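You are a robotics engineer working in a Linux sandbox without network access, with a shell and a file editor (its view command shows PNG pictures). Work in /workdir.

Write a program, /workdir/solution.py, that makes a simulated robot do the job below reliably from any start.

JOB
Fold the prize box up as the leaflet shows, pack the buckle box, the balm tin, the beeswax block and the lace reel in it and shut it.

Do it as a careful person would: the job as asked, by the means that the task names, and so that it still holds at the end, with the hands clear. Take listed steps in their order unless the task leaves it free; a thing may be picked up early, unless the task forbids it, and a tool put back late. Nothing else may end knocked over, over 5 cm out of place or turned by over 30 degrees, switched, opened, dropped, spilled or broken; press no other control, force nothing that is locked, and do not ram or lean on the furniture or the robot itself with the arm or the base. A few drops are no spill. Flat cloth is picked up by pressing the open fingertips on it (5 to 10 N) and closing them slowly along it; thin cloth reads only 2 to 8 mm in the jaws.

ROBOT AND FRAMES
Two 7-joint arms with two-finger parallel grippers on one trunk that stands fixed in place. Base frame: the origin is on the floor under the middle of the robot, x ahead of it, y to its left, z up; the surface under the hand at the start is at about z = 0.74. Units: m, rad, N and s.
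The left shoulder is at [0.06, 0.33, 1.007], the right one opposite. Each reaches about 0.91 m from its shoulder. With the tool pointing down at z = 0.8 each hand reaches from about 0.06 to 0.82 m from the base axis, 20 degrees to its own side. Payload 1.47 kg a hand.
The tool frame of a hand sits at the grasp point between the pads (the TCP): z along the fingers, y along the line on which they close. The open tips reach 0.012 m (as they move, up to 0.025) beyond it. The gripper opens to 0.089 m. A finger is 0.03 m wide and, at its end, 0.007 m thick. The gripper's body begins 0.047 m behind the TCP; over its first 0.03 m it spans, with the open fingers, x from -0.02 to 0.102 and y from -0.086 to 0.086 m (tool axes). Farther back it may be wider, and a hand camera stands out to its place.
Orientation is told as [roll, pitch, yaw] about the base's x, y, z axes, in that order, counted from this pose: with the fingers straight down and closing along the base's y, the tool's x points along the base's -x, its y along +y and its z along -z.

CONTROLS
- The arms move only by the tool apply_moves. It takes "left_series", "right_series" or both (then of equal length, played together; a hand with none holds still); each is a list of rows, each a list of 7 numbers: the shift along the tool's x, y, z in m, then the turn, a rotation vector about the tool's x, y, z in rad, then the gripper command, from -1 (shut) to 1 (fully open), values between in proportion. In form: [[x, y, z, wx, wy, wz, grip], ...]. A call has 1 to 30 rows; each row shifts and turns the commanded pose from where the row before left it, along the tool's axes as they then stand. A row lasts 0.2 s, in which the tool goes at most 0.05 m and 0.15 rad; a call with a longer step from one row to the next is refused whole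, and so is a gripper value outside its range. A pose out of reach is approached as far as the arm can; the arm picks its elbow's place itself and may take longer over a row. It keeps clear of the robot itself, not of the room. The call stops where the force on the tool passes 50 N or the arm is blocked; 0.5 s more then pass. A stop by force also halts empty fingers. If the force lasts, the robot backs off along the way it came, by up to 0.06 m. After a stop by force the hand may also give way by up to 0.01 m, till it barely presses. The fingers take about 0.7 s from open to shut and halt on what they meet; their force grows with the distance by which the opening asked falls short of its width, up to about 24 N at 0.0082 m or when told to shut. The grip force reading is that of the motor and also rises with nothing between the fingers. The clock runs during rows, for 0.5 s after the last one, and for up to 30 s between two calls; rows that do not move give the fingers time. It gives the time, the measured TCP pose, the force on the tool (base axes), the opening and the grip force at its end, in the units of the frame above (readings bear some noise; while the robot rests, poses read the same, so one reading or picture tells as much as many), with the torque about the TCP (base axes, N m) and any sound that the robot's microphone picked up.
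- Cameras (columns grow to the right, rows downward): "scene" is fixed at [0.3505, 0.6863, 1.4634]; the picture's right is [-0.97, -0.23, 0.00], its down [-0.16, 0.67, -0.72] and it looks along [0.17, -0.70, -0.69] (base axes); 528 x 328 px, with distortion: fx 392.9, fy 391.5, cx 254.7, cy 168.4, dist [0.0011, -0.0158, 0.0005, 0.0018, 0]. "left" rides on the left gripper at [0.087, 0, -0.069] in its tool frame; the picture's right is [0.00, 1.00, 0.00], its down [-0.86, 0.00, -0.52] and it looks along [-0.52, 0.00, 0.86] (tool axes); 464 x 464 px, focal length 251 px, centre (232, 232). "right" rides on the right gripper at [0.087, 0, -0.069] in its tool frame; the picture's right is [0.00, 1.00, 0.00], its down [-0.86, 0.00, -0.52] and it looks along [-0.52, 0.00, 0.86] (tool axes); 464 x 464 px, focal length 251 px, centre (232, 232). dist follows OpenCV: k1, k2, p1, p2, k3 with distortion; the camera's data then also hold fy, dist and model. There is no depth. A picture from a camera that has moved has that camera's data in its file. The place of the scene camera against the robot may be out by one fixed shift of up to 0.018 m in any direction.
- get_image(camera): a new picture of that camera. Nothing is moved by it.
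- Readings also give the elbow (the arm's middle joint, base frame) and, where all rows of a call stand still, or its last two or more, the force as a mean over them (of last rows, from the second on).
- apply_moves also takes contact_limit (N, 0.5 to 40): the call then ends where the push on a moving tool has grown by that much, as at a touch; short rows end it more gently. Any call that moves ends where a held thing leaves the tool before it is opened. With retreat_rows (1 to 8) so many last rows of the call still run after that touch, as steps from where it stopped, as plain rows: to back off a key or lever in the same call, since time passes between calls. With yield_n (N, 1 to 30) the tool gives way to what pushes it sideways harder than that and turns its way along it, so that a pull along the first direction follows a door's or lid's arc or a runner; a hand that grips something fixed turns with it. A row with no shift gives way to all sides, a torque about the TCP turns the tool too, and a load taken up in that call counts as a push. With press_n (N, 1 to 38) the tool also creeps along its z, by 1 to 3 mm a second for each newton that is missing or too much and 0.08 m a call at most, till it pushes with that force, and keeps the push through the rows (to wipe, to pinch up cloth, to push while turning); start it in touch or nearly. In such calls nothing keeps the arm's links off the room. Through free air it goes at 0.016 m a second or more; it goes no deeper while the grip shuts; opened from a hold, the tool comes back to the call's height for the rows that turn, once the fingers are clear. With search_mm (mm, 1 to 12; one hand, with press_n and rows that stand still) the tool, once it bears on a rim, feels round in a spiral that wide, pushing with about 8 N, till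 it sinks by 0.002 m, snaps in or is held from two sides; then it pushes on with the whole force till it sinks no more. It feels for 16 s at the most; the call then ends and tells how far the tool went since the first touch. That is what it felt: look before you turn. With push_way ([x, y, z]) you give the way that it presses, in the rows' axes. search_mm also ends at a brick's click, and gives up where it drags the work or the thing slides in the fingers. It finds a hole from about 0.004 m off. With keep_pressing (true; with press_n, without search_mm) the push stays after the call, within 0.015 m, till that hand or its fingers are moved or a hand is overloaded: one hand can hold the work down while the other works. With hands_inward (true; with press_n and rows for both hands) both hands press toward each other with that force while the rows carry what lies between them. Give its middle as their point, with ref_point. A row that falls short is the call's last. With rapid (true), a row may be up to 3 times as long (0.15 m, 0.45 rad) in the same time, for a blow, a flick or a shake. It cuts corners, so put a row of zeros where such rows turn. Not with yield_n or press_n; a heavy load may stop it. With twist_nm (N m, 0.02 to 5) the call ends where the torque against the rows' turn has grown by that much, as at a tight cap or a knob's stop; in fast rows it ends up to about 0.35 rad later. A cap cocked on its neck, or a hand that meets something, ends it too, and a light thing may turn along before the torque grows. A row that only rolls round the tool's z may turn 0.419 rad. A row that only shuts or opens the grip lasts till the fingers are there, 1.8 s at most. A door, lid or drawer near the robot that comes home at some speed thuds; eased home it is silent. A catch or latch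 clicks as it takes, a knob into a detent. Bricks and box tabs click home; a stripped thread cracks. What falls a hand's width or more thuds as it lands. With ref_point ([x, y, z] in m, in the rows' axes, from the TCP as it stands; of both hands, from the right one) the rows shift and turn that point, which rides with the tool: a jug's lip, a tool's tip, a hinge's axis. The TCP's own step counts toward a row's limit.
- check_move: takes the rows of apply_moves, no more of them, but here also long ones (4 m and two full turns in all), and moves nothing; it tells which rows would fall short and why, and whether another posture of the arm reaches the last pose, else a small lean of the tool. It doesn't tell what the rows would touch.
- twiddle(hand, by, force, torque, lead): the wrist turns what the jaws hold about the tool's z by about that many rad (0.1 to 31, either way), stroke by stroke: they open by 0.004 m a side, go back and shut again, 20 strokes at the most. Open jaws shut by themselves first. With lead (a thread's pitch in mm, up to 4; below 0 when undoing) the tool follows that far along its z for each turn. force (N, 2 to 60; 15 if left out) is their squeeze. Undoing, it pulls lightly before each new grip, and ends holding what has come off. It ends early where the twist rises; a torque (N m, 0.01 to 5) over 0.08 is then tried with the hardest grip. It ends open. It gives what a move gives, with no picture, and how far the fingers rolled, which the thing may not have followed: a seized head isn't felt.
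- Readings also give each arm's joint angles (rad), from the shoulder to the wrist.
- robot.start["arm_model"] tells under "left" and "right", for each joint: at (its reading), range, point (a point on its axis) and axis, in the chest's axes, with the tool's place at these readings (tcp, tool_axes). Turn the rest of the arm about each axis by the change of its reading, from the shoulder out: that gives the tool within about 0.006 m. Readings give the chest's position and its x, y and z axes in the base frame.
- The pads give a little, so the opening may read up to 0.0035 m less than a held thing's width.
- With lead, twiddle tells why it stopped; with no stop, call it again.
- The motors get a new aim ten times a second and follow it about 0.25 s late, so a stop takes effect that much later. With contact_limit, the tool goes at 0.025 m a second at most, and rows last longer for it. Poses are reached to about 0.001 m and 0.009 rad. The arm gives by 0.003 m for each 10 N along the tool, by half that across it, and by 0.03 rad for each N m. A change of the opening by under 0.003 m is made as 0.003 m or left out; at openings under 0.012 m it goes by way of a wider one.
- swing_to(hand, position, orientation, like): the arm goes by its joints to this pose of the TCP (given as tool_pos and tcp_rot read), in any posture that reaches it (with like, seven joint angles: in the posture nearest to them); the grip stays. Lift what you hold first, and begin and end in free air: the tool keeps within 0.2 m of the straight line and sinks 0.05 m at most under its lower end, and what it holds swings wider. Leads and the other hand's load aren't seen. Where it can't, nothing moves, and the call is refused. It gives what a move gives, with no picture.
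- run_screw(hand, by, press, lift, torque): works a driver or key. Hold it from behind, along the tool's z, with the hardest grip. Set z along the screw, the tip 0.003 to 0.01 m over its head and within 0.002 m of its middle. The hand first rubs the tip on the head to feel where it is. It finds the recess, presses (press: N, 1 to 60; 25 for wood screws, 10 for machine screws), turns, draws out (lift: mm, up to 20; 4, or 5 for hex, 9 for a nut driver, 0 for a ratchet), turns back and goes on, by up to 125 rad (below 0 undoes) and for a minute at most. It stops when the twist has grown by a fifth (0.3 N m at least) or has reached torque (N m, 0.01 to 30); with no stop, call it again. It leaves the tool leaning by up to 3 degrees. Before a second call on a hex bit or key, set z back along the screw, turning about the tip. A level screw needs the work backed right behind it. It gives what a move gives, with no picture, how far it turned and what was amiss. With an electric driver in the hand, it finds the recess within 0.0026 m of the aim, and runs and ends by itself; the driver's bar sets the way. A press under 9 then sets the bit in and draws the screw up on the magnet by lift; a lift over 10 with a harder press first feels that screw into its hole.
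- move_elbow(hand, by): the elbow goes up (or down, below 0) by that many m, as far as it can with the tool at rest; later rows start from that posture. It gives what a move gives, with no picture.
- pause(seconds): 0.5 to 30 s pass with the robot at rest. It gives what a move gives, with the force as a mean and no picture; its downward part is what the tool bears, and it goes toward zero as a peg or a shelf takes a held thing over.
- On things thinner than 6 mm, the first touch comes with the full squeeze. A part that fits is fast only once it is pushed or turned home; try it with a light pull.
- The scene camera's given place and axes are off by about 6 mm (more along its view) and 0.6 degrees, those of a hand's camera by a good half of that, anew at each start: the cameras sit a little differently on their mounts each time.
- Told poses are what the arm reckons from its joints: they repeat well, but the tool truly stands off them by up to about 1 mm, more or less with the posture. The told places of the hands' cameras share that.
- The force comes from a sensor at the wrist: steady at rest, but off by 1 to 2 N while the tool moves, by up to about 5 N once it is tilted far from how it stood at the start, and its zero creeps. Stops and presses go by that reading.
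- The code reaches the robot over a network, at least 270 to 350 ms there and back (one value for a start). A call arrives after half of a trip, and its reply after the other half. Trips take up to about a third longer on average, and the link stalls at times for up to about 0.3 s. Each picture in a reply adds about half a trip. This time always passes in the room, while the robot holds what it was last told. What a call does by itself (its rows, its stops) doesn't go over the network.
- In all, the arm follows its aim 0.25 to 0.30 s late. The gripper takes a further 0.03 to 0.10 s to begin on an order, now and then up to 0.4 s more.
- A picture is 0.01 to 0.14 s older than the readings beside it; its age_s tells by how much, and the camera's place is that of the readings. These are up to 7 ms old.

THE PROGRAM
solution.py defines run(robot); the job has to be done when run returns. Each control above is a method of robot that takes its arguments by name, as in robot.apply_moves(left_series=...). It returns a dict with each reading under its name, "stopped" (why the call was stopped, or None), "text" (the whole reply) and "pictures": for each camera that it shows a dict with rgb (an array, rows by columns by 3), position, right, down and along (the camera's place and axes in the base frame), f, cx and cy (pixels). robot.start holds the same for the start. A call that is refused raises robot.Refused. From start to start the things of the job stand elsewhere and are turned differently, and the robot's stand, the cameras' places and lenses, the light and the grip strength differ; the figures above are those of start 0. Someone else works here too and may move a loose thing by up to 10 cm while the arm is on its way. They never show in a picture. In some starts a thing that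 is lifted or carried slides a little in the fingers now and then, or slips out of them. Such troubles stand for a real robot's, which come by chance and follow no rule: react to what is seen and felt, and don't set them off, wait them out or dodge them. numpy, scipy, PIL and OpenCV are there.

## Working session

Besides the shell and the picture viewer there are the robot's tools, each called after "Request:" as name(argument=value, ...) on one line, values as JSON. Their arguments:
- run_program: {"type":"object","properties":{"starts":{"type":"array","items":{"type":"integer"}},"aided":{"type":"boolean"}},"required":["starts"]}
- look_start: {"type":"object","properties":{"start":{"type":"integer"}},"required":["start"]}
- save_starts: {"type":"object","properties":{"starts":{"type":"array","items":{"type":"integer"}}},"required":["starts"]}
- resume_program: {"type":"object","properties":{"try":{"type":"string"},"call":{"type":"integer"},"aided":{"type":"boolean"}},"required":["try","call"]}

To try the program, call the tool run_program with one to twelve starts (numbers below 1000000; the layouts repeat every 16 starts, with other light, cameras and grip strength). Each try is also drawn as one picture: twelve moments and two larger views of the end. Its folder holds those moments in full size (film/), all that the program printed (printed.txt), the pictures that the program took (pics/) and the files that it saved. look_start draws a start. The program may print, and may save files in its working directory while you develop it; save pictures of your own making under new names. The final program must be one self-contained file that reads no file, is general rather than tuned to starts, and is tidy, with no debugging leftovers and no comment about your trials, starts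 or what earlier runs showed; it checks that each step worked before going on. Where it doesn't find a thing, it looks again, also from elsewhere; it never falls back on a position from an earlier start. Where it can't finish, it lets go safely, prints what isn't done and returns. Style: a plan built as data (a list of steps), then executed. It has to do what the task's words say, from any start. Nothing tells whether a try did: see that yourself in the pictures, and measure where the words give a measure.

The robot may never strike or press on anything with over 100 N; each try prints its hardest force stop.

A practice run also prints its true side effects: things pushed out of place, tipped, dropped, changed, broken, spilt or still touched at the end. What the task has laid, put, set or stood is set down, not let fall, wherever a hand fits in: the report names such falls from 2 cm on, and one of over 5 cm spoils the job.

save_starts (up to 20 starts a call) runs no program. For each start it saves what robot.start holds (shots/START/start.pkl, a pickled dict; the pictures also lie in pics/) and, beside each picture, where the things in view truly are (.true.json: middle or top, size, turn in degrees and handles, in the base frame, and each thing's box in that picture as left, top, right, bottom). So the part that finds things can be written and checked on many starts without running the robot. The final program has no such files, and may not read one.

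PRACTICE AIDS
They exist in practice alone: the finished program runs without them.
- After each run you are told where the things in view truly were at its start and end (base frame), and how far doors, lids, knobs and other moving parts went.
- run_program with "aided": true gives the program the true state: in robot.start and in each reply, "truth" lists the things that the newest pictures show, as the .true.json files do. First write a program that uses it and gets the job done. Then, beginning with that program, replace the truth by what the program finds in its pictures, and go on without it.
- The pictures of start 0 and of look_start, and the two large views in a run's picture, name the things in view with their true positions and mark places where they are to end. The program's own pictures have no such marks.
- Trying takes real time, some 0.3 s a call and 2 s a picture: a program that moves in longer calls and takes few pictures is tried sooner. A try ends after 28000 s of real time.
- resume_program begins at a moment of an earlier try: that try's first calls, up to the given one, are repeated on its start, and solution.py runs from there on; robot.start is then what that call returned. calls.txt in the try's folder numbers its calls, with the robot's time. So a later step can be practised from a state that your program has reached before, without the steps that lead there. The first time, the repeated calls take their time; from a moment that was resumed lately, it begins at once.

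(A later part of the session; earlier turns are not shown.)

Request:
run_program(starts=[32,35,54,23,24,26,27,31,41,44], aided=true)

```text
start 32: the program ran to its end; ended at 927 s after 371 calls; force stops 0; side effects: none; picture: runs/059_start32/film.png
truly, at the start (base frame, m): prize box middle [0.533, -0.099, 0.741], turned -129.0 degrees; buckle box middle [0.447, 0.22, 0.762], turned 69.0 degrees; prize box inside top [0.534, -0.1, 0.743], turned -129.0 degrees; balm tin middle [0.55, 0.18, 0.762], turned 69.0 degrees; beeswax block middle [0.586, 0.273, 0.761], turned 69.0 degrees; lace reel middle [0.483, 0.313, 0.762], turned 69.0 degrees; prize box front wall middle [0.454, -0.035, 0.741], turned to -0.0 degrees (shut 90.0, open 0.0); prize box wall top middle [0.433, -0.018, 0.741], turned to -0.0 degrees (shut 90.0, open 0.0); prize box right front ear middle [0.38, -0.124, 0.741], turned to -0.0 degrees (shut 90.0, open 0.0); prize box right side middle [0.459, -0.189, 0.741], turned to 0.0 degrees (shut 90.0, open 0.0); prize box inner wall middle [0.411, 0.0, 0.741], turned to -0.0 degrees (shut 90.0, open 0.0); prize box left front ear middle [0.527, 0.055, 0.741], turned to -0.0 degrees (shut 90.0, open 0.0); prize box back wall middle [0.611, -0.163, 0.741], turned to -0.0 degrees (shut 90.0, open 0.0); prize box left side middle [0.606, -0.009, 0.741], turned to 0.0 degrees (shut 90.0, open 0.0); prize box right back ear middle [0.537, -0.253, 0.741], turned to 0.0 degrees (shut 90.0, open 0.0); small prize board middle [0.512, 0.248, 0.746], turned 69.0 degrees
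truly, at the end (base frame, m): lace reel middle [0.366, -0.055, 0.753], turned 114.0 degrees; prize box back wall middle [0.409, -0.157, 0.766], turned to 87.2 degrees (shut 90.0, open 0.0); prize box lid middle [0.409, -0.087, 0.795], turned to 89.3 degrees (shut 90.0, open 0.0); prize box left side middle [0.501, -0.08, 0.766], turned to 89.7 degrees (shut 90.0, open 0.0); small prize board middle [0.512, 0.248, 0.746], turned 69.0 degrees; prize box right lid wing middle [0.323, -0.082, 0.776], turned to 94.2 degrees (shut 90.0, open 0.0); prize box right side middle [0.317, -0.079, 0.766], turned to 89.2 degrees (shut 90.0, open 0.0); prize box lid flap middle [0.409, -0.014, 0.779], turned to 89.6 degrees (shut 90.0, open 0.0); prize box wall top middle [0.409, -0.006, 0.791], turned to 88.5 degrees (shut 90.0, open 0.0); prize box front wall middle [0.409, -0.003, 0.766], turned to 89.4 degrees (shut 90.0, open 0.0)
truly, parts that move: prize box front wall turns from 90 (shut) to 0 (open) degrees: -0 at the start, -0 to 90.6 on the way, 89.4 at the end; prize box wall top turns from 90 (shut) to 0 (open) degrees: -0 at the start, -0.4 to 97.9 on the way, 88.5 at the end; prize box right front ear turns from 90 (shut) to 0 (open) degrees: -0 at the start, -54.7 to 141.5 on the way, 89.6 at the end; prize box right side turns from 90 (shut) to 0 (open) degrees: 0 at the start, 0 to 153.4 on the way, 89.2 at the end; prize box inner wall turns from 90 (shut) to 0 (open) degrees: -0 at the start, -0.9 to 106.3 on the way, 90.7 at the end; prize box left front ear turns from 90 (shut) to 0 (open) degrees: -0 at the start, -60.3 to 147.8 on the way, 89.6 at the end; prize box back wall turns from 90 (shut) to 0 (open) degrees: -0 at the start, -0.3 to 90.5 on the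 way, 87.2 at the end; prize box left side turns from 90 (shut) to 0 (open) degrees: 0 at the start, 0 to 155.1 on the way, 89.7 at the end
  look 19 t=41 [439. -84. -99.] s=0.93/868 err(5.8,2.1,-0.1)

start 35: the program ran to its end; ended at 937 s after 380 calls; force stops 0; side effects: none; picture: runs/059_start35/film.png
truly, at the start (base frame, m): prize box middle [0.57, -0.238, 0.741], turned -166.0 degrees; buckle box middle [0.661, 0.116, 0.762], turned -180.0 degrees; prize box inside top [0.571, -0.24, 0.743], turned -166.0 degrees; balm tin middle [0.661, 0.226, 0.762], turned -180.0 degrees; beeswax block middle [0.561, 0.226, 0.761], turned -180.0 degrees; lace reel middle [0.561, 0.116, 0.762], turned -180.0 degrees; prize box right front ear middle [0.433, -0.167, 0.741], turned to -0.0 degrees (shut 90.0, open 0.0); prize box right side middle [0.458, -0.267, 0.741], turned to 0.0 degrees (shut 90.0, open 0.0); prize box front wall middle [0.545, -0.14, 0.741], turned to -0.0 degrees (shut 90.0, open 0.0); prize box wall top middle [0.538, -0.113, 0.741], turned to -0.0 degrees (shut 90.0, open 0.0); small prize board middle [0.611, 0.166, 0.746], turned -180.0 degrees; prize box inner wall middle [0.532, -0.086, 0.741], turned to -0.0 degrees (shut 90.0, open 0.0); prize box right back ear middle [0.482, -0.364, 0.741], turned to 0.0 degrees (shut 90.0, open 0.0); prize box back wall middle [0.595, -0.336, 0.741], turned to -0.0 degrees (shut 90.0, open 0.0); prize box left front ear middle [0.658, -0.11, 0.741], turned to -0.0 degrees (shut 90.0, open 0.0); prize box left side middle [0.683, -0.21, 0.741], turned to 0.0 degrees (shut 90.0, open 0.0)
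truly, at the end (base frame, m): prize box middle [0.439, -0.151, 0.741], turned 180.0 degrees; lace reel middle [0.395, -0.125, 0.753], turned -135.0 degrees; prize box back wall middle [0.439, -0.229, 0.766], turned to 87.2 degrees (shut 90.0, open 0.0); prize box lid middle [0.439, -0.158, 0.794], turned to 90.1 degrees (shut 90.0, open 0.0); prize box left side middle [0.531, -0.152, 0.766], turned to 89.6 degrees (shut 90.0, open 0.0); prize box right lid wing middle [0.354, -0.154, 0.775], turned to 94.1 degrees (shut 90.0, open 0.0); small prize board middle [0.611, 0.166, 0.746], turned -180.0 degrees; prize box right side middle [0.348, -0.15, 0.766], turned to 89.2 degrees (shut 90.0, open 0.0); prize box wall top middle [0.44, -0.078, 0.791], turned to 88.6 degrees (shut 90.0, open 0.0); prize box front wall middle [0.44, -0.074, 0.766], turned to 89.4 degrees (shut 90.0, open 0.0)
truly, parts that move: prize box right front ear turns from 90 (shut) to 0 (open) degrees: -0 at the start, -55.8 to 142.4 on the way, 89.6 at the end; prize box right side turns from 90 (shut) to 0 (open) degrees: 0 at the start, 0 to 153.8 on the way, 89.2 at the end; prize box front wall turns from 90 (shut) to 0 (open) degrees: -0 at the start, -0 to 90.8 on the way, 89.4 at the end; prize box wall top turns from 90 (shut) to 0 (open) degrees: -0 at the start, -1.1 to 98 on the way, 88.6 at the end; prize box inner wall turns from 90 (shut) to 0 (open) degrees: -0 at the start, -1.6 to 104.2 on the way, 90.5 at the end; prize box right back ear turns from 90 (shut) to 0 (open) degrees: 0 at the start, -55.8 to 144 on the way, 89.4 at the end; prize box back wall turns from 90 (shut) to 0 (open) degrees: -0 at the start, -0 to 90.5 on the way, 87.2 at the end; prize box left front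 ear turns from 90 (shut) to 0 (open) degrees: -0 at the start, -60.5 to 143.3 on the way, 89.6 at the end

start 54: the program ran to its end; ended at 68 s after 37 calls; force stops 17, the hardest at 75 N; side effects: none; picture: runs/059_start54/film.png
truly, at the start (base frame, m): prize box middle [0.367, -0.328, 0.741], turned -153.0 degrees; buckle box middle [0.571, 0.062, 0.762], turned -118.0 degrees; prize box inside top [0.368, -0.33, 0.743], turned -153.0 degrees; balm tin middle [0.474, 0.115, 0.762], turned -118.0 degrees; beeswax block middle [0.427, 0.027, 0.761], turned -118.0 degrees; lace reel middle [0.524, -0.026, 0.762], turned -118.0 degrees; small prize board middle [0.503, 0.042, 0.746], turned -118.0 degrees; prize box left side middle [0.47, -0.275, 0.741], turned to 0.0 degrees (shut 90.0, open 0.0); prize box back wall middle [0.414, -0.418, 0.741], turned to -0.0 degrees (shut 90.0, open 0.0); prize box left back ear middle [0.516, -0.365, 0.741], turned to 0.0 degrees (shut 90.0, open 0.0); prize box front wall middle [0.321, -0.238, 0.741], turned to -0.0 degrees (shut 90.0, open 0.0); prize box left front ear middle [0.423, -0.184, 0.741], turned to -0.0 degrees (shut 90.0, open 0.0); prize box wall top middle [0.308, -0.214, 0.741], turned to -0.0 degrees (shut 90.0, open 0.0); prize box right side middle [0.264, -0.382, 0.741], turned to 0.0 degrees (shut 90.0, open 0.0); prize box lid middle [0.458, -0.504, 0.741], turned to 0.0 degrees (shut 90.0, open 0.0); prize box left lid wing middle [0.553, -0.458, 0.741], turned to 0.0 degrees (shut 90.0, open 0.0)
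truly, at the end (base frame, m): prize box middle [0.367, -0.328, 0.741], turned -153.0 degrees; buckle box middle [0.571, 0.062, 0.762], turned -118.0 degrees; prize box inside top [0.368, -0.33, 0.743], turned -153.0 degrees; balm tin middle [0.474, 0.115, 0.762], turned -118.0 degrees; beeswax block middle [0.427, 0.027, 0.761], turned -118.0 degrees; lace reel middle [0.524, -0.026, 0.762], turned -118.0 degrees; small prize board middle [0.503, 0.042, 0.746], turned -118.0 degrees
truly, parts that move: prize box left side turns from 90 (shut) to 0 (open) degrees: 0 at the start, 0 to 0 on the way, 0 at the end; prize box back wall turns from 90 (shut) to 0 (open) degrees: -0 at the start, -0 to -0 on the way, -0 at the end; prize box left back ear turns from 90 (shut) to 0 (open) degrees: 0 at the start, 0 to 0 on the way, 0 at the end; prize box front wall turns from 90 (shut) to 0 (open) degrees: -0 at the start, -0 to -0 on the way, -0 at the end; prize box left front ear turns from 90 (shut) to 0 (open) degrees: -0 at the start, -0 to -0 on the way, -0 at the end; prize box wall top turns from 90 (shut) to 0 (open) degrees: -0 at the start, -0 to -0 on the way, -0 at the end; prize box right side turns from 90 (shut) to 0 (open) degrees: 0 at the start, 0 to 0 on the way, 0 at the end; prize box lid turns from 90 (shut) to 0 (open) degrees: 0 at the start, 0 to 0 on the way, 0 at the end
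t 61 N (the readings are from after the stop) (hand on the other arm); the commanded pose is now the measured one
   ! withdraw 47.3 stopped in row 5 (left hand): the force on the tool passed its limit at 75 N (the readings are from after the stop) (hand on the other arm); the commanded pose is now the measured one
   ! withdraw 50.8 stopped in row 6 (left hand): the force on the tool passed its limit at 68 N (the readings are from after the stop) (hand on the other arm); the commanded pose is now the measured one
   ! go 52.4 stopped in row 4 (left hand): the force on the tool passed its limit at 61 N (the readings are from after the stop) (hand on the other arm); the commanded pose is now the measured one
fold up the left side: stopped in row 4 (left hand): the force on the tool passed its limit at 61 N (the readings are from after the stop) (hand on the other arm); the commanded pose is now the measured one
   ! withdraw 56.0 stopped in row 5 (left hand): the force on the tool passed its limit at 75 N (the readings are from after the stop) (hand on the other arm); the commanded pose is now the measured one
   ! withdraw 59.5 stopped in row 6 (left hand): the force on the tool passed its limit at 64 N (the readings are from after the stop) (hand on the other arm); the commanded pose is now the measured one
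   ! go 61.0 stopped in row 4 (left hand): the force on the tool passed its limit at 62 N (the readings are from after the stop) (hand on the other arm); the commanded pose is now the measured one
fold up the left side: stopped in row 4 (left hand): the force on the tool passed its limit at 62 N (the readings are from after the stop) (hand on the other arm); the commanded pose is now the measured one
   ! withdraw 64.5 stopped in row 5 (left hand): the force on the tool passed its limit at 70 N (the readings are from after the stop) (hand on the other arm); the commanded pose is now the measured one
   ! withdraw 68.0 stopped in row 5 (right hand): the force on the tool passed its limit at 71 N (the readings are from after the stop) (hand on the other arm); the commanded pose is now the measured one
Not done: fold up the left side; fold up the right side; turn in the left ears; turn in the right ears; roll the front over and lock its tabs; raise the back wall; lay the lid back; fold up the right wing; fold up the left wing; fold up the flap; raise the lid; pack the buckle box; pack the balm tin; pack the beeswax block; pack the lace reel; shut the lid

start 23: the program ran to its end; ended at 905 s after 351 calls; force stops 0; side effects: none; picture: runs/059_start23/film.png
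truly, at the start (base frame, m): prize box middle [0.453, -0.13, 0.741], turned -95.0 degrees; buckle box middle [0.713, 0.156, 0.762], turned -164.0 degrees; prize box inside top [0.455, -0.13, 0.743], turned -95.0 degrees; balm tin middle [0.683, 0.262, 0.762], turned -164.0 degrees; beeswax block middle [0.587, 0.235, 0.761], turned -164.0 degrees; lace reel middle [0.616, 0.129, 0.762], turned -164.0 degrees; prize box front wall middle [0.353, -0.121, 0.741], turned to -0.0 degrees (shut 90.0, open 0.0); prize box wall top middle [0.325, -0.119, 0.741], turned to -0.0 degrees (shut 90.0, open 0.0); prize box left front ear middle [0.362, -0.005, 0.741], turned to -0.0 degrees (shut 90.0, open 0.0); prize box inner wall middle [0.298, -0.116, 0.741], turned to -0.0 degrees (shut 90.0, open 0.0); prize box left side middle [0.464, -0.015, 0.741], turned to 0.0 degrees (shut 90.0, open 0.0); prize box right front ear middle [0.341, -0.237, 0.741], turned to -0.0 degrees (shut 90.0, open 0.0); prize box right side middle [0.443, -0.246, 0.741], turned to 0.0 degrees (shut 90.0, open 0.0); prize box back wall middle [0.554, -0.139, 0.741], turned to -0.0 degrees (shut 90.0, open 0.0); prize box left back ear middle [0.564, -0.024, 0.741], turned to 0.0 degrees (shut 90.0, open 0.0); small prize board middle [0.651, 0.191, 0.746], turned -164.0 degrees
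truly, at the end (base frame, m): prize box middle [0.445, -0.133, 0.741], turned 179.0 degrees; lace reel middle [0.399, -0.105, 0.753], turned -120.0 degrees; prize box back wall middle [0.444, -0.211, 0.766], turned to 87.1 degrees (shut 90.0, open 0.0); prize box lid middle [0.444, -0.141, 0.795], turned to 89.2 degrees (shut 90.0, open 0.0); prize box left side middle [0.536, -0.134, 0.766], turned to 90.4 degrees (shut 90.0, open 0.0); prize box right lid wing middle [0.358, -0.136, 0.777], turned to 92.5 degrees (shut 90.0, open 0.0); prize box right side middle [0.353, -0.132, 0.766], turned to 89.1 degrees (shut 90.0, open 0.0); prize box wall top middle [0.445, -0.06, 0.791], turned to 87.6 degrees (shut 90.0, open 0.0); prize box front wall middle [0.445, -0.056, 0.766], turned to 89.4 degrees (shut 90.0, open 0.0); small prize board middle [0.651, 0.191, 0.746], turned -164.0 degrees; box leaflet middle [0.933, -0.289, 0.873], turned -106.0 degrees
truly, parts that move: prize box front wall turns from 90 (shut) to 0 (open) degrees: -0 at the start, -0 to 90.8 on the way, 89.4 at the end; prize box wall top turns from 90 (shut) to 0 (open) degrees: -0 at the start, -0.5 to 98 on the way, 87.6 at the end; prize box left front ear turns from 90 (shut) to 0 (open) degrees: -0 at the start, -58 to 144.1 on the way, 89.6 at the end; prize box inner wall turns from 90 (shut) to 0 (open) degrees: -0 at the start, -1.1 to 106.5 on the way, 91.5 at the end; prize box left side turns from 90 (shut) to 0 (open) degrees: 0 at the start, 0 to 154.4 on the way, 90.4 at the end; prize box right front ear turns from 90 (shut) to 0 (open) degrees: -0 at the start, -50.8 to 136.9 on the way, 89.6 at the end; prize box right side turns from 90 (shut) to 0 (open) degrees: 0 at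 the start, 0 to 152.3 on the way, 89.1 at the end; prize box back wall turns from 90 (shut) to 0 (open) degrees: -0 at the start, -0 to 90.5 on the way, 87.1 at the end

start 24: the program ran to its end; ended at 1037 s after 419 calls; force stops 0; side effects: none; picture: runs/059_start24/film.png
truly, at the start (base frame, m): prize box middle [0.566, -0.111, 0.741], turned -171.0 degrees; buckle box middle [0.703, 0.243, 0.762], turned -172.0 degrees; prize box inside top [0.566, -0.113, 0.743], turned -171.0 degrees; balm tin middle [0.688, 0.352, 0.762], turned -172.0 degrees; beeswax block middle [0.589, 0.338, 0.761], turned -172.0 degrees; lace reel middle [0.604, 0.229, 0.762], turned -172.0 degrees; small prize board middle [0.647, 0.285, 0.746], turned -172.0 degrees; prize box right front ear middle [0.436, -0.027, 0.741], turned to -0.0 degrees (shut 90.0, open 0.0); prize box right side middle [0.451, -0.129, 0.741], turned to 0.0 degrees (shut 90.0, open 0.0); prize box right back ear middle [0.467, -0.228, 0.741], turned to 0.0 degrees (shut 90.0, open 0.0); prize box front wall middle [0.551, -0.011, 0.741], turned to -0.0 degrees (shut 90.0, open 0.0); prize box wall top middle [0.547, 0.017, 0.741], turned to -0.0 degrees (shut 90.0, open 0.0); prize box inner wall middle [0.542, 0.044, 0.741], turned to -0.0 degrees (shut 90.0, open 0.0); prize box back wall middle [0.582, -0.211, 0.741], turned to -0.0 degrees (shut 90.0, open 0.0); prize box right lid wing middle [0.492, -0.325, 0.741], turned to 0.0 degrees (shut 90.0, open 0.0); prize box left front ear middle [0.665, 0.008, 0.741], turned to -0.0 degrees (shut 90.0, open 0.0)
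truly, at the end (base frame, m): lace reel middle [0.453, -0.01, 0.753], turned -127.0 degrees; prize box back wall middle [0.495, -0.11, 0.766], turned to 87.4 degrees (shut 90.0, open 0.0); prize box lid middle [0.496, -0.039, 0.791], turned to 92.0 degrees (shut 90.0, open 0.0); prize box left side middle [0.587, -0.033, 0.766], turned to 89.2 degrees (shut 90.0, open 0.0); small prize board middle [0.653, 0.28, 0.746], turned -170.0 degrees; prize box right lid wing middle [0.41, -0.035, 0.773], turned to 93.9 degrees (shut 90.0, open 0.0); prize box right side middle [0.404, -0.031, 0.766], turned to 89.2 degrees (shut 90.0, open 0.0); prize box wall top middle [0.496, 0.042, 0.791], turned to 89.1 degrees (shut 90.0, open 0.0); prize box inner wall middle [0.496, 0.038, 0.767], turned to 90.1 degrees (shut 90.0, open 0.0); prize box front wall middle [0.496, 0.045, 0.766], turned to 89.4 degrees (shut 90.0, open 0.0); box leaflet middle [0.983, -0.076, 0.873], turned -87.0 degrees
truly, parts that move: prize box right front ear turns from 90 (shut) to 0 (open) degrees: -0 at the start, -60.3 to 143.5 on the way, 89.6 at the end; prize box right side turns from 90 (shut) to 0 (open) degrees: 0 at the start, 0 to 155.1 on the way, 89.2 at the end; prize box right back ear turns from 90 (shut) to 0 (open) degrees: 0 at the start, -60.2 to 143.7 on the way, 89.4 at the end; prize box front wall turns from 90 (shut) to 0 (open) degrees: -0 at the start, -0 to 90.7 on the way, 89.4 at the end; prize box wall top turns from 90 (shut) to 0 (open) degrees: -0 at the start, -0 to 98 on the way, 89.1 at the end; prize box inner wall turns from 90 (shut) to 0 (open) degrees: -0 at the start, -0.3 to 108.8 on the way, 90.1 at the end; prize box back wall turns from 90 (shut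) to 0 (open) degrees: -0 at the start, -0 to 90.5 on the way, 87.4 at the end; prize box right lid wing turns from 90 (shut) to 0 (open) degrees: 0 at the start, 0 to 157.2 on the way, 93.9 at the end
   ! pack 815.1 stopped in row 10 (left hand): the held thing left the tool; the commanded pose is now the measured one
pack the balm tin: stopped in row 10 (left hand): the held thing left the tool; the commanded pose is now the measured one
  look 399 t=980 [ 496.  -31. -181.] s=0.66/2192 err(0.0,-0.8,0.4) RBE=79/89 LBE=82/89 BW=75/87 LID=11/90 FL=75/89
shut the lid: not done yet
  look 416 t=1027 [ 496.  -40. -181.] s=0.84/2754 err(-0.4,7.8,0.2) RBE=79/89 LBE=82/89 BW=98/87 LID=80/92 FL=67/88

start 26: the program ran to its end; ended at 988 s after 388 calls; force stops 0; side effects: none; picture: runs/059_start26/film.png
truly, at the start (base frame, m): prize box middle [0.48, -0.256, 0.741], turned -134.0 degrees; buckle box middle [0.504, 0.136, 0.762], turned -96.0 degrees; prize box inside top [0.482, -0.257, 0.743], turned -134.0 degrees; balm tin middle [0.394, 0.147, 0.762], turned -96.0 degrees; beeswax block middle [0.384, 0.047, 0.761], turned -96.0 degrees; lace reel middle [0.494, 0.036, 0.762], turned -96.0 degrees; small prize board middle [0.449, 0.091, 0.746], turned -96.0 degrees; prize box right front ear middle [0.326, -0.268, 0.741], turned to -0.0 degrees (shut 90.0, open 0.0); prize box front wall middle [0.408, -0.186, 0.741], turned to -0.0 degrees (shut 90.0, open 0.0); prize box right side middle [0.399, -0.339, 0.741], turned to 0.0 degrees (shut 90.0, open 0.0); prize box wall top middle [0.388, -0.166, 0.741], turned to -0.0 degrees (shut 90.0, open 0.0); prize box inner wall middle [0.368, -0.147, 0.741], turned to -0.0 degrees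 (shut 90.0, open 0.0); prize box left front ear middle [0.488, -0.102, 0.741], turned to -0.0 degrees (shut 90.0, open 0.0); prize box right back ear middle [0.472, -0.41, 0.741], turned to 0.0 degrees (shut 90.0, open 0.0); prize box back wall middle [0.553, -0.327, 0.741], turned to -0.0 degrees (shut 90.0, open 0.0); prize box left side middle [0.561, -0.173, 0.741], turned to 0.0 degrees (shut 90.0, open 0.0)
truly, at the end (base frame, m): prize box middle [0.403, -0.186, 0.741], turned -180.0 degrees; lace reel middle [0.358, -0.16, 0.753], turned -51.0 degrees; prize box back wall middle [0.403, -0.264, 0.766], turned to 87.3 degrees (shut 90.0, open 0.0); prize box lid middle [0.403, -0.194, 0.793], turned to 90.4 degrees (shut 90.0, open 0.0); small prize board middle [0.449, 0.091, 0.746], turned -96.0 degrees; prize box left side middle [0.495, -0.186, 0.766], turned to 89.7 degrees (shut 90.0, open 0.0); prize box right lid wing middle [0.317, -0.19, 0.775], turned to 93.7 degrees (shut 90.0, open 0.0); prize box right side middle [0.311, -0.187, 0.766], turned to 89.2 degrees (shut 90.0, open 0.0); prize box wall top middle [0.403, -0.113, 0.791], turned to 89.0 degrees (shut 90.0, open 0.0); prize box front wall middle [0.403, -0.109, 0.766], turned to 89.4 degrees (shut 90.0, open 0.0); box leaflet middle [0.884, -0.286, 0.873], turned -84.0 degrees
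truly, parts that move: prize box right front ear turns from 90 (shut) to 0 (open) degrees: -0 at the start, -57.3 to 144.5 on the way, 89.6 at the end; prize box front wall turns from 90 (shut) to 0 (open) degrees: -0 at the start, -0 to 90.8 on the way, 89.4 at the end; prize box right side turns from 90 (shut) to 0 (open) degrees: 0 at the start, 0 to 154.2 on the way, 89.2 at the end; prize box wall top turns from 90 (shut) to 0 (open) degrees: -0 at the start, -0 to 98.1 on the way, 89 at the end; prize box inner wall turns from 90 (shut) to 0 (open) degrees: -0 at the start, -0 to 102.9 on the way, 90.2 at the end; prize box left front ear turns from 90 (shut) to 0 (open) degrees: -0 at the start, -55.4 to 142.1 on the way, 89.6 at the end; prize box right back ear turns from 90 (shut) to 0 (open) degrees: 0 at the start, -57.3 to 145.1 on the way, 89.4 at the end; prize box back wall turns from 90 (shut) to 0 (open) degrees: -0 at the start, -0 to 90.5 on the way, 87.3 at the end
   ! fold 99.0 stopped in row 3 (left hand): the held thing left the tool; the commanded pose is now the measured one
   ! fold 625.6 stopped in row 3 (left hand): the held thing left the tool; the commanded pose is now the measured one
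pack the buckle box: the buckle box has been moved

start 27: the program ran to its end; ended at 907 s after 354 calls; force stops 0; side effects: none; picture: runs/059_start27/film.png
truly, at the start (base frame, m): prize box middle [0.411, -0.125, 0.741], turned -90.0 degrees; buckle box middle [0.55, 0.165, 0.762], turned -147.0 degrees; prize box inside top [0.412, -0.125, 0.743], turned -90.0 degrees; balm tin middle [0.491, 0.258, 0.762], turned -147.0 degrees; beeswax block middle [0.406, 0.204, 0.761], turned -147.0 degrees; lace reel middle [0.466, 0.111, 0.762], turned -147.0 degrees; prize box back wall middle [0.512, -0.124, 0.741], turned to -0.0 degrees (shut 90.0, open 0.0); small prize board middle [0.481, 0.18, 0.746], turned -147.0 degrees; prize box left side middle [0.41, -0.009, 0.741], turned to 0.0 degrees (shut 90.0, open 0.0); prize box left back ear middle [0.511, -0.008, 0.741], turned to 0.0 degrees (shut 90.0, open 0.0); prize box front wall middle [0.309, -0.125, 0.741], turned to -0.0 degrees (shut 90.0, open 0.0); prize box right side middle [0.411, -0.241, 0.741], turned to 0.0 degrees (shut 90.0, open 0.0); prize box right back ear middle [0.512, -0.24, 0.741], turned to 0.0 degrees (shut 90.0, open 0.0); prize box lid middle [0.608, -0.124, 0.741], turned to 0.0 degrees (shut 90.0, open 0.0); prize box left front ear middle [0.308, -0.009, 0.741], turned to -0.0 degrees (shut 90.0, open 0.0); prize box wall top middle [0.282, -0.125, 0.741], turned to -0.0 degrees (shut 90.0, open 0.0)
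truly, at the end (base frame, m): prize box middle [0.374, -0.131, 0.741], turned 180.0 degrees; lace reel middle [0.33, -0.106, 0.753], turned -102.0 degrees; prize box back wall middle [0.374, -0.209, 0.766], turned to 87.2 degrees (shut 90.0, open 0.0); prize box lid middle [0.374, -0.139, 0.794], turned to 89.8 degrees (shut 90.0, open 0.0); prize box left side middle [0.466, -0.132, 0.766], turned to 90.0 degrees (shut 90.0, open 0.0); small prize board middle [0.481, 0.18, 0.746], turned -147.0 degrees; prize box right lid wing middle [0.288, -0.134, 0.776], turned to 93.5 degrees (shut 90.0, open 0.0); prize box right side middle [0.282, -0.131, 0.766], turned to 89.2 degrees (shut 90.0, open 0.0); prize box wall top middle [0.374, -0.058, 0.791], turned to 88.6 degrees (shut 90.0, open 0.0); prize box front wall middle [0.374, -0.055, 0.766], turned to 89.4 degrees (shut 90.0, open 0.0); prize box right front ear middle [0.312, -0.058, 0.766], turned to 89.6 degrees (shut 90.0, open 0.0); box leaflet middle [0.834, -0.266, 0.873], turned -99.0 degrees
truly, parts that move: prize box back wall turns from 90 (shut) to 0 (open) degrees: -0 at the start, -0 to 90.5 on the way, 87.2 at the end; prize box left side turns from 90 (shut) to 0 (open) degrees: 0 at the start, 0 to 154.9 on the way, 90 at the end; prize box left back ear turns from 90 (shut) to 0 (open) degrees: 0 at the start, -59.4 to 149.3 on the way, 89.4 at the end; prize box front wall turns from 90 (shut) to 0 (open) degrees: -0 at the start, -0 to 90.8 on the way, 89.4 at the end; prize box right side turns from 90 (shut) to 0 (open) degrees: 0 at the start, 0 to 155.4 on the way, 89.2 at the end; prize box right back ear turns from 90 (shut) to 0 (open) degrees: 0 at the start, -61.4 to 143.2 on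 the way, 89.4 at the end; prize box lid turns from 90 (shut) to 0 (open) degrees: 0 at the start, -2.5 to 90 on the way, 89.8 at the end; prize box left front ear turns from 90 (shut) to 0 (open) degrees: -0 at the start, -59.5 to 148.4 on the way, 89.6 at the end

start 31: the program ran to its end; ended at 916 s after 361 calls; force stops 0; side effects: none; picture: runs/059_start31/film.png
truly, at the start (base frame, m): prize box middle [0.459, -0.035, 0.741], turned -147.0 degrees; buckle box middle [0.631, 0.281, 0.762], turned -144.0 degrees; prize box inside top [0.46, -0.036, 0.743], turned -147.0 degrees; balm tin middle [0.566, 0.37, 0.762], turned -144.0 degrees; beeswax block middle [0.485, 0.311, 0.761], turned -144.0 degrees; lace reel middle [0.55, 0.222, 0.762], turned -144.0 degrees; prize box left side middle [0.557, 0.029, 0.741], turned to 0.0 degrees (shut 90.0, open 0.0); prize box left back ear middle [0.611, -0.056, 0.741], turned to 0.0 degrees (shut 90.0, open 0.0); prize box back wall middle [0.515, -0.12, 0.741], turned to -0.0 degrees (shut 90.0, open 0.0); prize box left lid wing middle [0.657, -0.145, 0.741], turned to 0.0 degrees (shut 90.0, open 0.0); prize box left front ear middle [0.501, 0.114, 0.741], turned to -0.0 degrees (shut 90.0, open 0.0); prize box lid middle [0.567, -0.2, 0.741], turned to 0.0 degrees (shut 90.0, open 0.0); prize box front wall middle [0.404, 0.05, 0.741], turned to -0.0 degrees (shut 90.0, open 0.0); prize box wall top middle [0.389, 0.074, 0.741], turned to -0.0 degrees (shut 90.0, open 0.0); prize box right back ear middle [0.417, -0.182, 0.741], turned to 0.0 degrees (shut 90.0, open 0.0); prize box right side middle [0.362, -0.098, 0.741], turned to 0.0 degrees (shut 90.0, open 0.0)
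truly, at the end (base frame, m): lace reel middle [0.329, -0.038, 0.753], turned -98.0 degrees; prize box back wall middle [0.372, -0.136, 0.766], turned to 87.2 degrees (shut 90.0, open 0.0); prize box lid middle [0.372, -0.066, 0.794], turned to 89.8 degrees (shut 90.0, open 0.0); prize box left lid wing middle [0.458, -0.062, 0.776], turned to 92.9 degrees (shut 90.0, open 0.0); prize box left side middle [0.464, -0.059, 0.766], turned to 89.2 degrees (shut 90.0, open 0.0); prize box right lid wing middle [0.286, -0.062, 0.776], turned to 92.9 degrees (shut 90.0, open 0.0); prize box right side middle [0.281, -0.058, 0.766], turned to 89.2 degrees (shut 90.0, open 0.0); prize box wall top middle [0.373, 0.015, 0.791], turned to 87.5 degrees (shut 90.0, open 0.0); small prize board middle [0.561, 0.292, 0.746], turned -144.0 degrees; prize box front wall middle [0.373, 0.018, 0.766], turned to 89.4 degrees (shut 90.0, open 0.0); box leaflet middle [0.855, -0.133, 0.873], turned -76.0 degrees
truly, parts that move: prize box left side turns from 90 (shut) to 0 (open) degrees: 0 at the start, 0 to 153.1 on the way, 89.2 at the end; prize box left back ear turns from 90 (shut) to 0 (open) degrees: 0 at the start, -53.6 to 140.8 on the way, 89.4 at the end; prize box back wall turns from 90 (shut) to 0 (open) degrees: -0 at the start, -0 to 90.5 on the way, 87.2 at the end; prize box left lid wing turns from 90 (shut) to 0 (open) degrees: 0 at the start, 0 to 155.8 on the way, 92.9 at the end; prize box left front ear turns from 90 (shut) to 0 (open) degrees: -0 at the start, -53.7 to 142.1 on the way, 89.6 at the end; prize box lid turns from 90 (shut) to 0 (open) degrees: 0 at the start, -3 to 90 on the way, 89.8 at the end; prize box front wall turns from 90 (shut) to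 0 (open) degrees: -0 at the start, -0 to 90.6 on the way, 89.4 at the end; prize box wall top turns from 90 (shut) to 0 (open) degrees: -0 at the start, -0 to 98 on the way, 87.5 at the end
pack the lace reel: the lace reel has been moved

start 41: the program ran to its end; ended at 961 s after 380 calls; force stops 1, the hardest at 50 N; side effects: none; picture: runs/059_start41/film.png
truly, at the start (base frame, m): prize box middle [0.541, -0.157, 0.741], turned 159.0 degrees; buckle box middle [0.742, 0.161, 0.762], turned 126.0 degrees; prize box inside top [0.541, -0.159, 0.743], turned 159.0 degrees; balm tin middle [0.831, 0.226, 0.762], turned 126.0 degrees; beeswax block middle [0.772, 0.307, 0.761], turned 126.0 degrees; lace reel middle [0.683, 0.242, 0.762], turned 126.0 degrees; prize box right side middle [0.432, -0.117, 0.741], turned to 0.0 degrees (shut 90.0, open 0.0); prize box right back ear middle [0.397, -0.211, 0.741], turned to 0.0 degrees (shut 90.0, open 0.0); prize box back wall middle [0.505, -0.252, 0.741], turned to -0.0 degrees (shut 90.0, open 0.0); prize box right front ear middle [0.469, -0.021, 0.741], turned to -0.0 degrees (shut 90.0, open 0.0); prize box right lid wing middle [0.372, -0.308, 0.741], turned to 0.0 degrees (shut 90.0, open 0.0); prize box front wall middle [0.577, -0.063, 0.741], turned to -0.0 degrees (shut 90.0, open 0.0); prize box lid middle [0.472, -0.342, 0.741], turned to -0.0 degrees (shut 90.0, open 0.0); prize box wall top middle [0.587, -0.037, 0.741], turned to -0.0 degrees (shut 90.0, open 0.0); prize box left side middle [0.65, -0.198, 0.741], turned to 0.0 degrees (shut 90.0, open 0.0); prize box inner wall middle [0.596, -0.011, 0.741], turned to -0.0 degrees (shut 90.0, open 0.0)
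truly, at the end (base frame, m): prize box middle [0.498, -0.192, 0.742], turned -74.0 degrees; buckle box middle [0.742, 0.161, 0.762], turned 126.0 degrees; prize box inside top [0.5, -0.191, 0.743], turned -74.0 degrees; balm tin middle [0.831, 0.226, 0.762], turned 126.0 degrees; beeswax block middle [0.772, 0.307, 0.761], turned 126.0 degrees; lace reel middle [0.683, 0.242, 0.762], turned 126.0 degrees; prize box left back ear middle [0.555, -0.108, 0.767], turned to 81.7 degrees (shut 90.0, open 0.0); prize box right back ear middle [0.59, -0.233, 0.766], turned to 80.5 degrees (shut 90.0, open 0.0); prize box back wall middle [0.595, -0.164, 0.741], turned to -0.0 degrees (shut 90.0, open 0.0); prize box left side middle [0.473, -0.103, 0.766], turned to 88.7 degrees (shut 90.0, open 0.0); prize box lid middle [0.688, -0.139, 0.741], turned to 0.0 degrees (shut 90.0, open 0.0); prize box right side middle [0.523, -0.28, 0.766], turned to 89.6 degrees (shut 90.0, open 0.0); prize box left lid wing middle [0.663, -0.036, 0.742], turned to 0.1 degrees (shut 90.0, open 0.0); prize box left front ear middle [0.406, -0.152, 0.767], turned to 81.5 degrees (shut 90.0, open 0.0); prize box right lid wing middle [0.719, -0.24, 0.742], turned to 0.1 degrees (shut 90.0, open 0.0); prize box inner wall middle [0.384, -0.223, 0.786], turned to 34.7 degrees (shut 90.0, open 0.0)
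truly, parts that move: prize box right side turns from 90 (shut) to 0 (open) degrees: 0 at the start, 0 to 155.3 on the way, 89.6 at the end; prize box right back ear turns from 90 (shut) to 0 (open) degrees: 0 at the start, -60.8 to 141.8 on the way, 80.5 at the end; prize box back wall turns from 90 (shut) to 0 (open) degrees: -0 at the start, -0.1 to 0.1 on the way, -0 at the end; prize box right front ear turns from 90 (shut) to 0 (open) degrees: -0 at the start, -60.8 to 142.2 on the way, 81.1 at the end; prize box right lid wing turns from 90 (shut) to 0 (open) degrees: 0 at the start, 0 to 0.1 on the way, 0.1 at the end; prize box front wall turns from 90 (shut) to 0 (open) degrees: -0 at the start, -0 to 90.8 on the way, 17.3 at the end; prize box lid turns from 90 (shut) to 0 (open) degrees: -0 at the start, -0.1 to -0 on the way, 0 at the end; prize box wall top turns from 90 (shut) to 0 (open) degrees: -0 at the start, -1.3 to 98.1 on the way, 56 at the end
   ! lock_front 469.2 stopped in row 2 (left hand): the force on the tool passed its limit at 50 N (the readings are from after the stop); the commanded pose is now the measured one
roll the front over and lock its tabs: not done yet
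roll the front over and lock its tabs: not done yet
  look 264 t=681 [ 508. -197.  -74.] s=0.99/2309 err(1.1,1.8,-0.3) RFE=125/87 LFE=125/84 FW=32/31 WT=30/56 IW=60/35
roll the front over and lock its tabs: not done yet
  look 270 t=696 [ 489. -186.  -74.] s=0.99/924 err(1.6,0.7,-0.1) RFE=125/87 LFE=125/85 WT=30/56 IW=60/35
  look 304 t=779 [ 498. -192.  -74.] s=0.99/2037 err(1.3,0.8,-0.2) RFE=125/86 LFE=125/83 FW=32/26 WT=30/56 IW=60/35
roll the front over and lock its tabs: not done yet
  look 339 t=863 [ 506. -197.  -74.] s=0.98/2114 err(1.7,1.0,-0.4) RFE=125/84 LFE=125/82 WT=30/56 IW=60/35
roll the front over and lock its tabs: not done yet
  look 345 t=878 [ 491. -186.  -74.] s=0.99/943 err(1.8,1.2,-0.2) RFE=125/84 LFE=125/82 FW=32/25 WT=30/56 IW=60/35
  look 380 t=960 [ 500. -192.  -74.] s=0.95/2291 err(0.8,1.5,-0.3) RFE=125/81 LFE=125/82 FW=32/17 WT=30/56 IW=60/35
roll the front over and lock its tabs: not done yet
Not done: roll the front over and lock its tabs; raise the back wall; lay the lid back; fold up the right wing; fold up the left wing; fold up the flap; raise the lid; pack the buckle box; pack the balm tin; pack the beeswax block; pack the lace reel; shut the lid

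start 44: the program ran to its end; ended at 899 s after 359 calls; force stops 0; side effects: none; picture: runs/059_start44/film.png
truly, at the start (base frame, m): prize box middle [0.41, -0.201, 0.741], turned -68.0 degrees; buckle box middle [0.571, 0.085, 0.762], turned 95.0 degrees; prize box inside top [0.412, -0.2, 0.743], turned -68.0 degrees; balm tin middle [0.681, 0.094, 0.762], turned 95.0 degrees; beeswax block middle [0.673, 0.194, 0.761], turned 95.0 degrees; lace reel middle [0.563, 0.185, 0.762], turned 95.0 degrees; prize box right side middle [0.453, -0.309, 0.741], turned to 0.0 degrees (shut 90.0, open 0.0); small prize board middle [0.617, 0.139, 0.746], turned 95.0 degrees; prize box right back ear middle [0.547, -0.271, 0.741], turned to 0.0 degrees (shut 90.0, open 0.0); prize box back wall middle [0.504, -0.163, 0.741], turned to -0.0 degrees (shut 90.0, open 0.0); prize box right front ear middle [0.358, -0.346, 0.741], turned to -0.0 degrees (shut 90.0, open 0.0); prize box front wall middle [0.316, -0.238, 0.741], turned to -0.0 degrees (shut 90.0, open 0.0); prize box right lid wing middle [0.635, -0.225, 0.741], turned to 0.0 degrees (shut 90.0, open 0.0); prize box lid middle [0.594, -0.128, 0.741], turned to 0.0 degrees (shut 90.0, open 0.0); prize box wall top middle [0.29, -0.248, 0.741], turned to -0.0 degrees (shut 90.0, open 0.0); prize box left side middle [0.367, -0.093, 0.741], turned to 0.0 degrees (shut 90.0, open 0.0)
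truly, at the end (base frame, m): lace reel middle [0.342, -0.127, 0.753], turned 139.0 degrees; prize box back wall middle [0.387, -0.23, 0.766], turned to 87.2 degrees (shut 90.0, open 0.0); prize box lid middle [0.387, -0.16, 0.794], turned to 89.9 degrees (shut 90.0, open 0.0); prize box left side middle [0.479, -0.153, 0.766], turned to 89.6 degrees (shut 90.0, open 0.0); prize box right lid wing middle [0.301, -0.156, 0.776], turned to 94.4 degrees (shut 90.0, open 0.0); prize box right side middle [0.295, -0.152, 0.766], turned to 89.3 degrees (shut 90.0, open 0.0); prize box wall top middle [0.387, -0.079, 0.791], turned to 89.5 degrees (shut 90.0, open 0.0); prize box front wall middle [0.387, -0.076, 0.766], turned to 89.4 degrees (shut 90.0, open 0.0); small prize board middle [0.617, 0.139, 0.746], turned 95.0 degrees
truly, parts that move: prize box right side turns from 90 (shut) to 0 (open) degrees: 0 at the start, 0 to 153.4 on the way, 89.3 at the end; prize box right back ear turns from 90 (shut) to 0 (open) degrees: 0 at the start, -54.4 to 144.7 on the way, 89.4 at the end; prize box back wall turns from 90 (shut) to 0 (open) degrees: -0 at the start, -0 to 90.5 on the way, 87.2 at the end; prize box right front ear turns from 90 (shut) to 0 (open) degrees: -0 at the start, -54.5 to 140 on the way, 89.6 at the end; prize box front wall turns from 90 (shut) to 0 (open) degrees: -0 at the start, -0 to 90.7 on the way, 89.4 at the end; prize box right lid wing turns from 90 (shut) to 0 (open) degrees: 0 at the start, 0 to 157.7 on the way, 94.4 at the end; prize box lid turns from 90 (shut) to 0 (open) degrees: 0 at the start, -2.9 to 90 on the way, 89.9 at the end; prize box wall top turns from 90 (shut) to 0 (open) degrees: -0 at the start, -0.4 to 98.1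 on the way, 89.5 at the end
  look 17 t=33 [ 396. -164.  -87.] s=0.88/1177 err(1.3,-7.9,-0.3)
```

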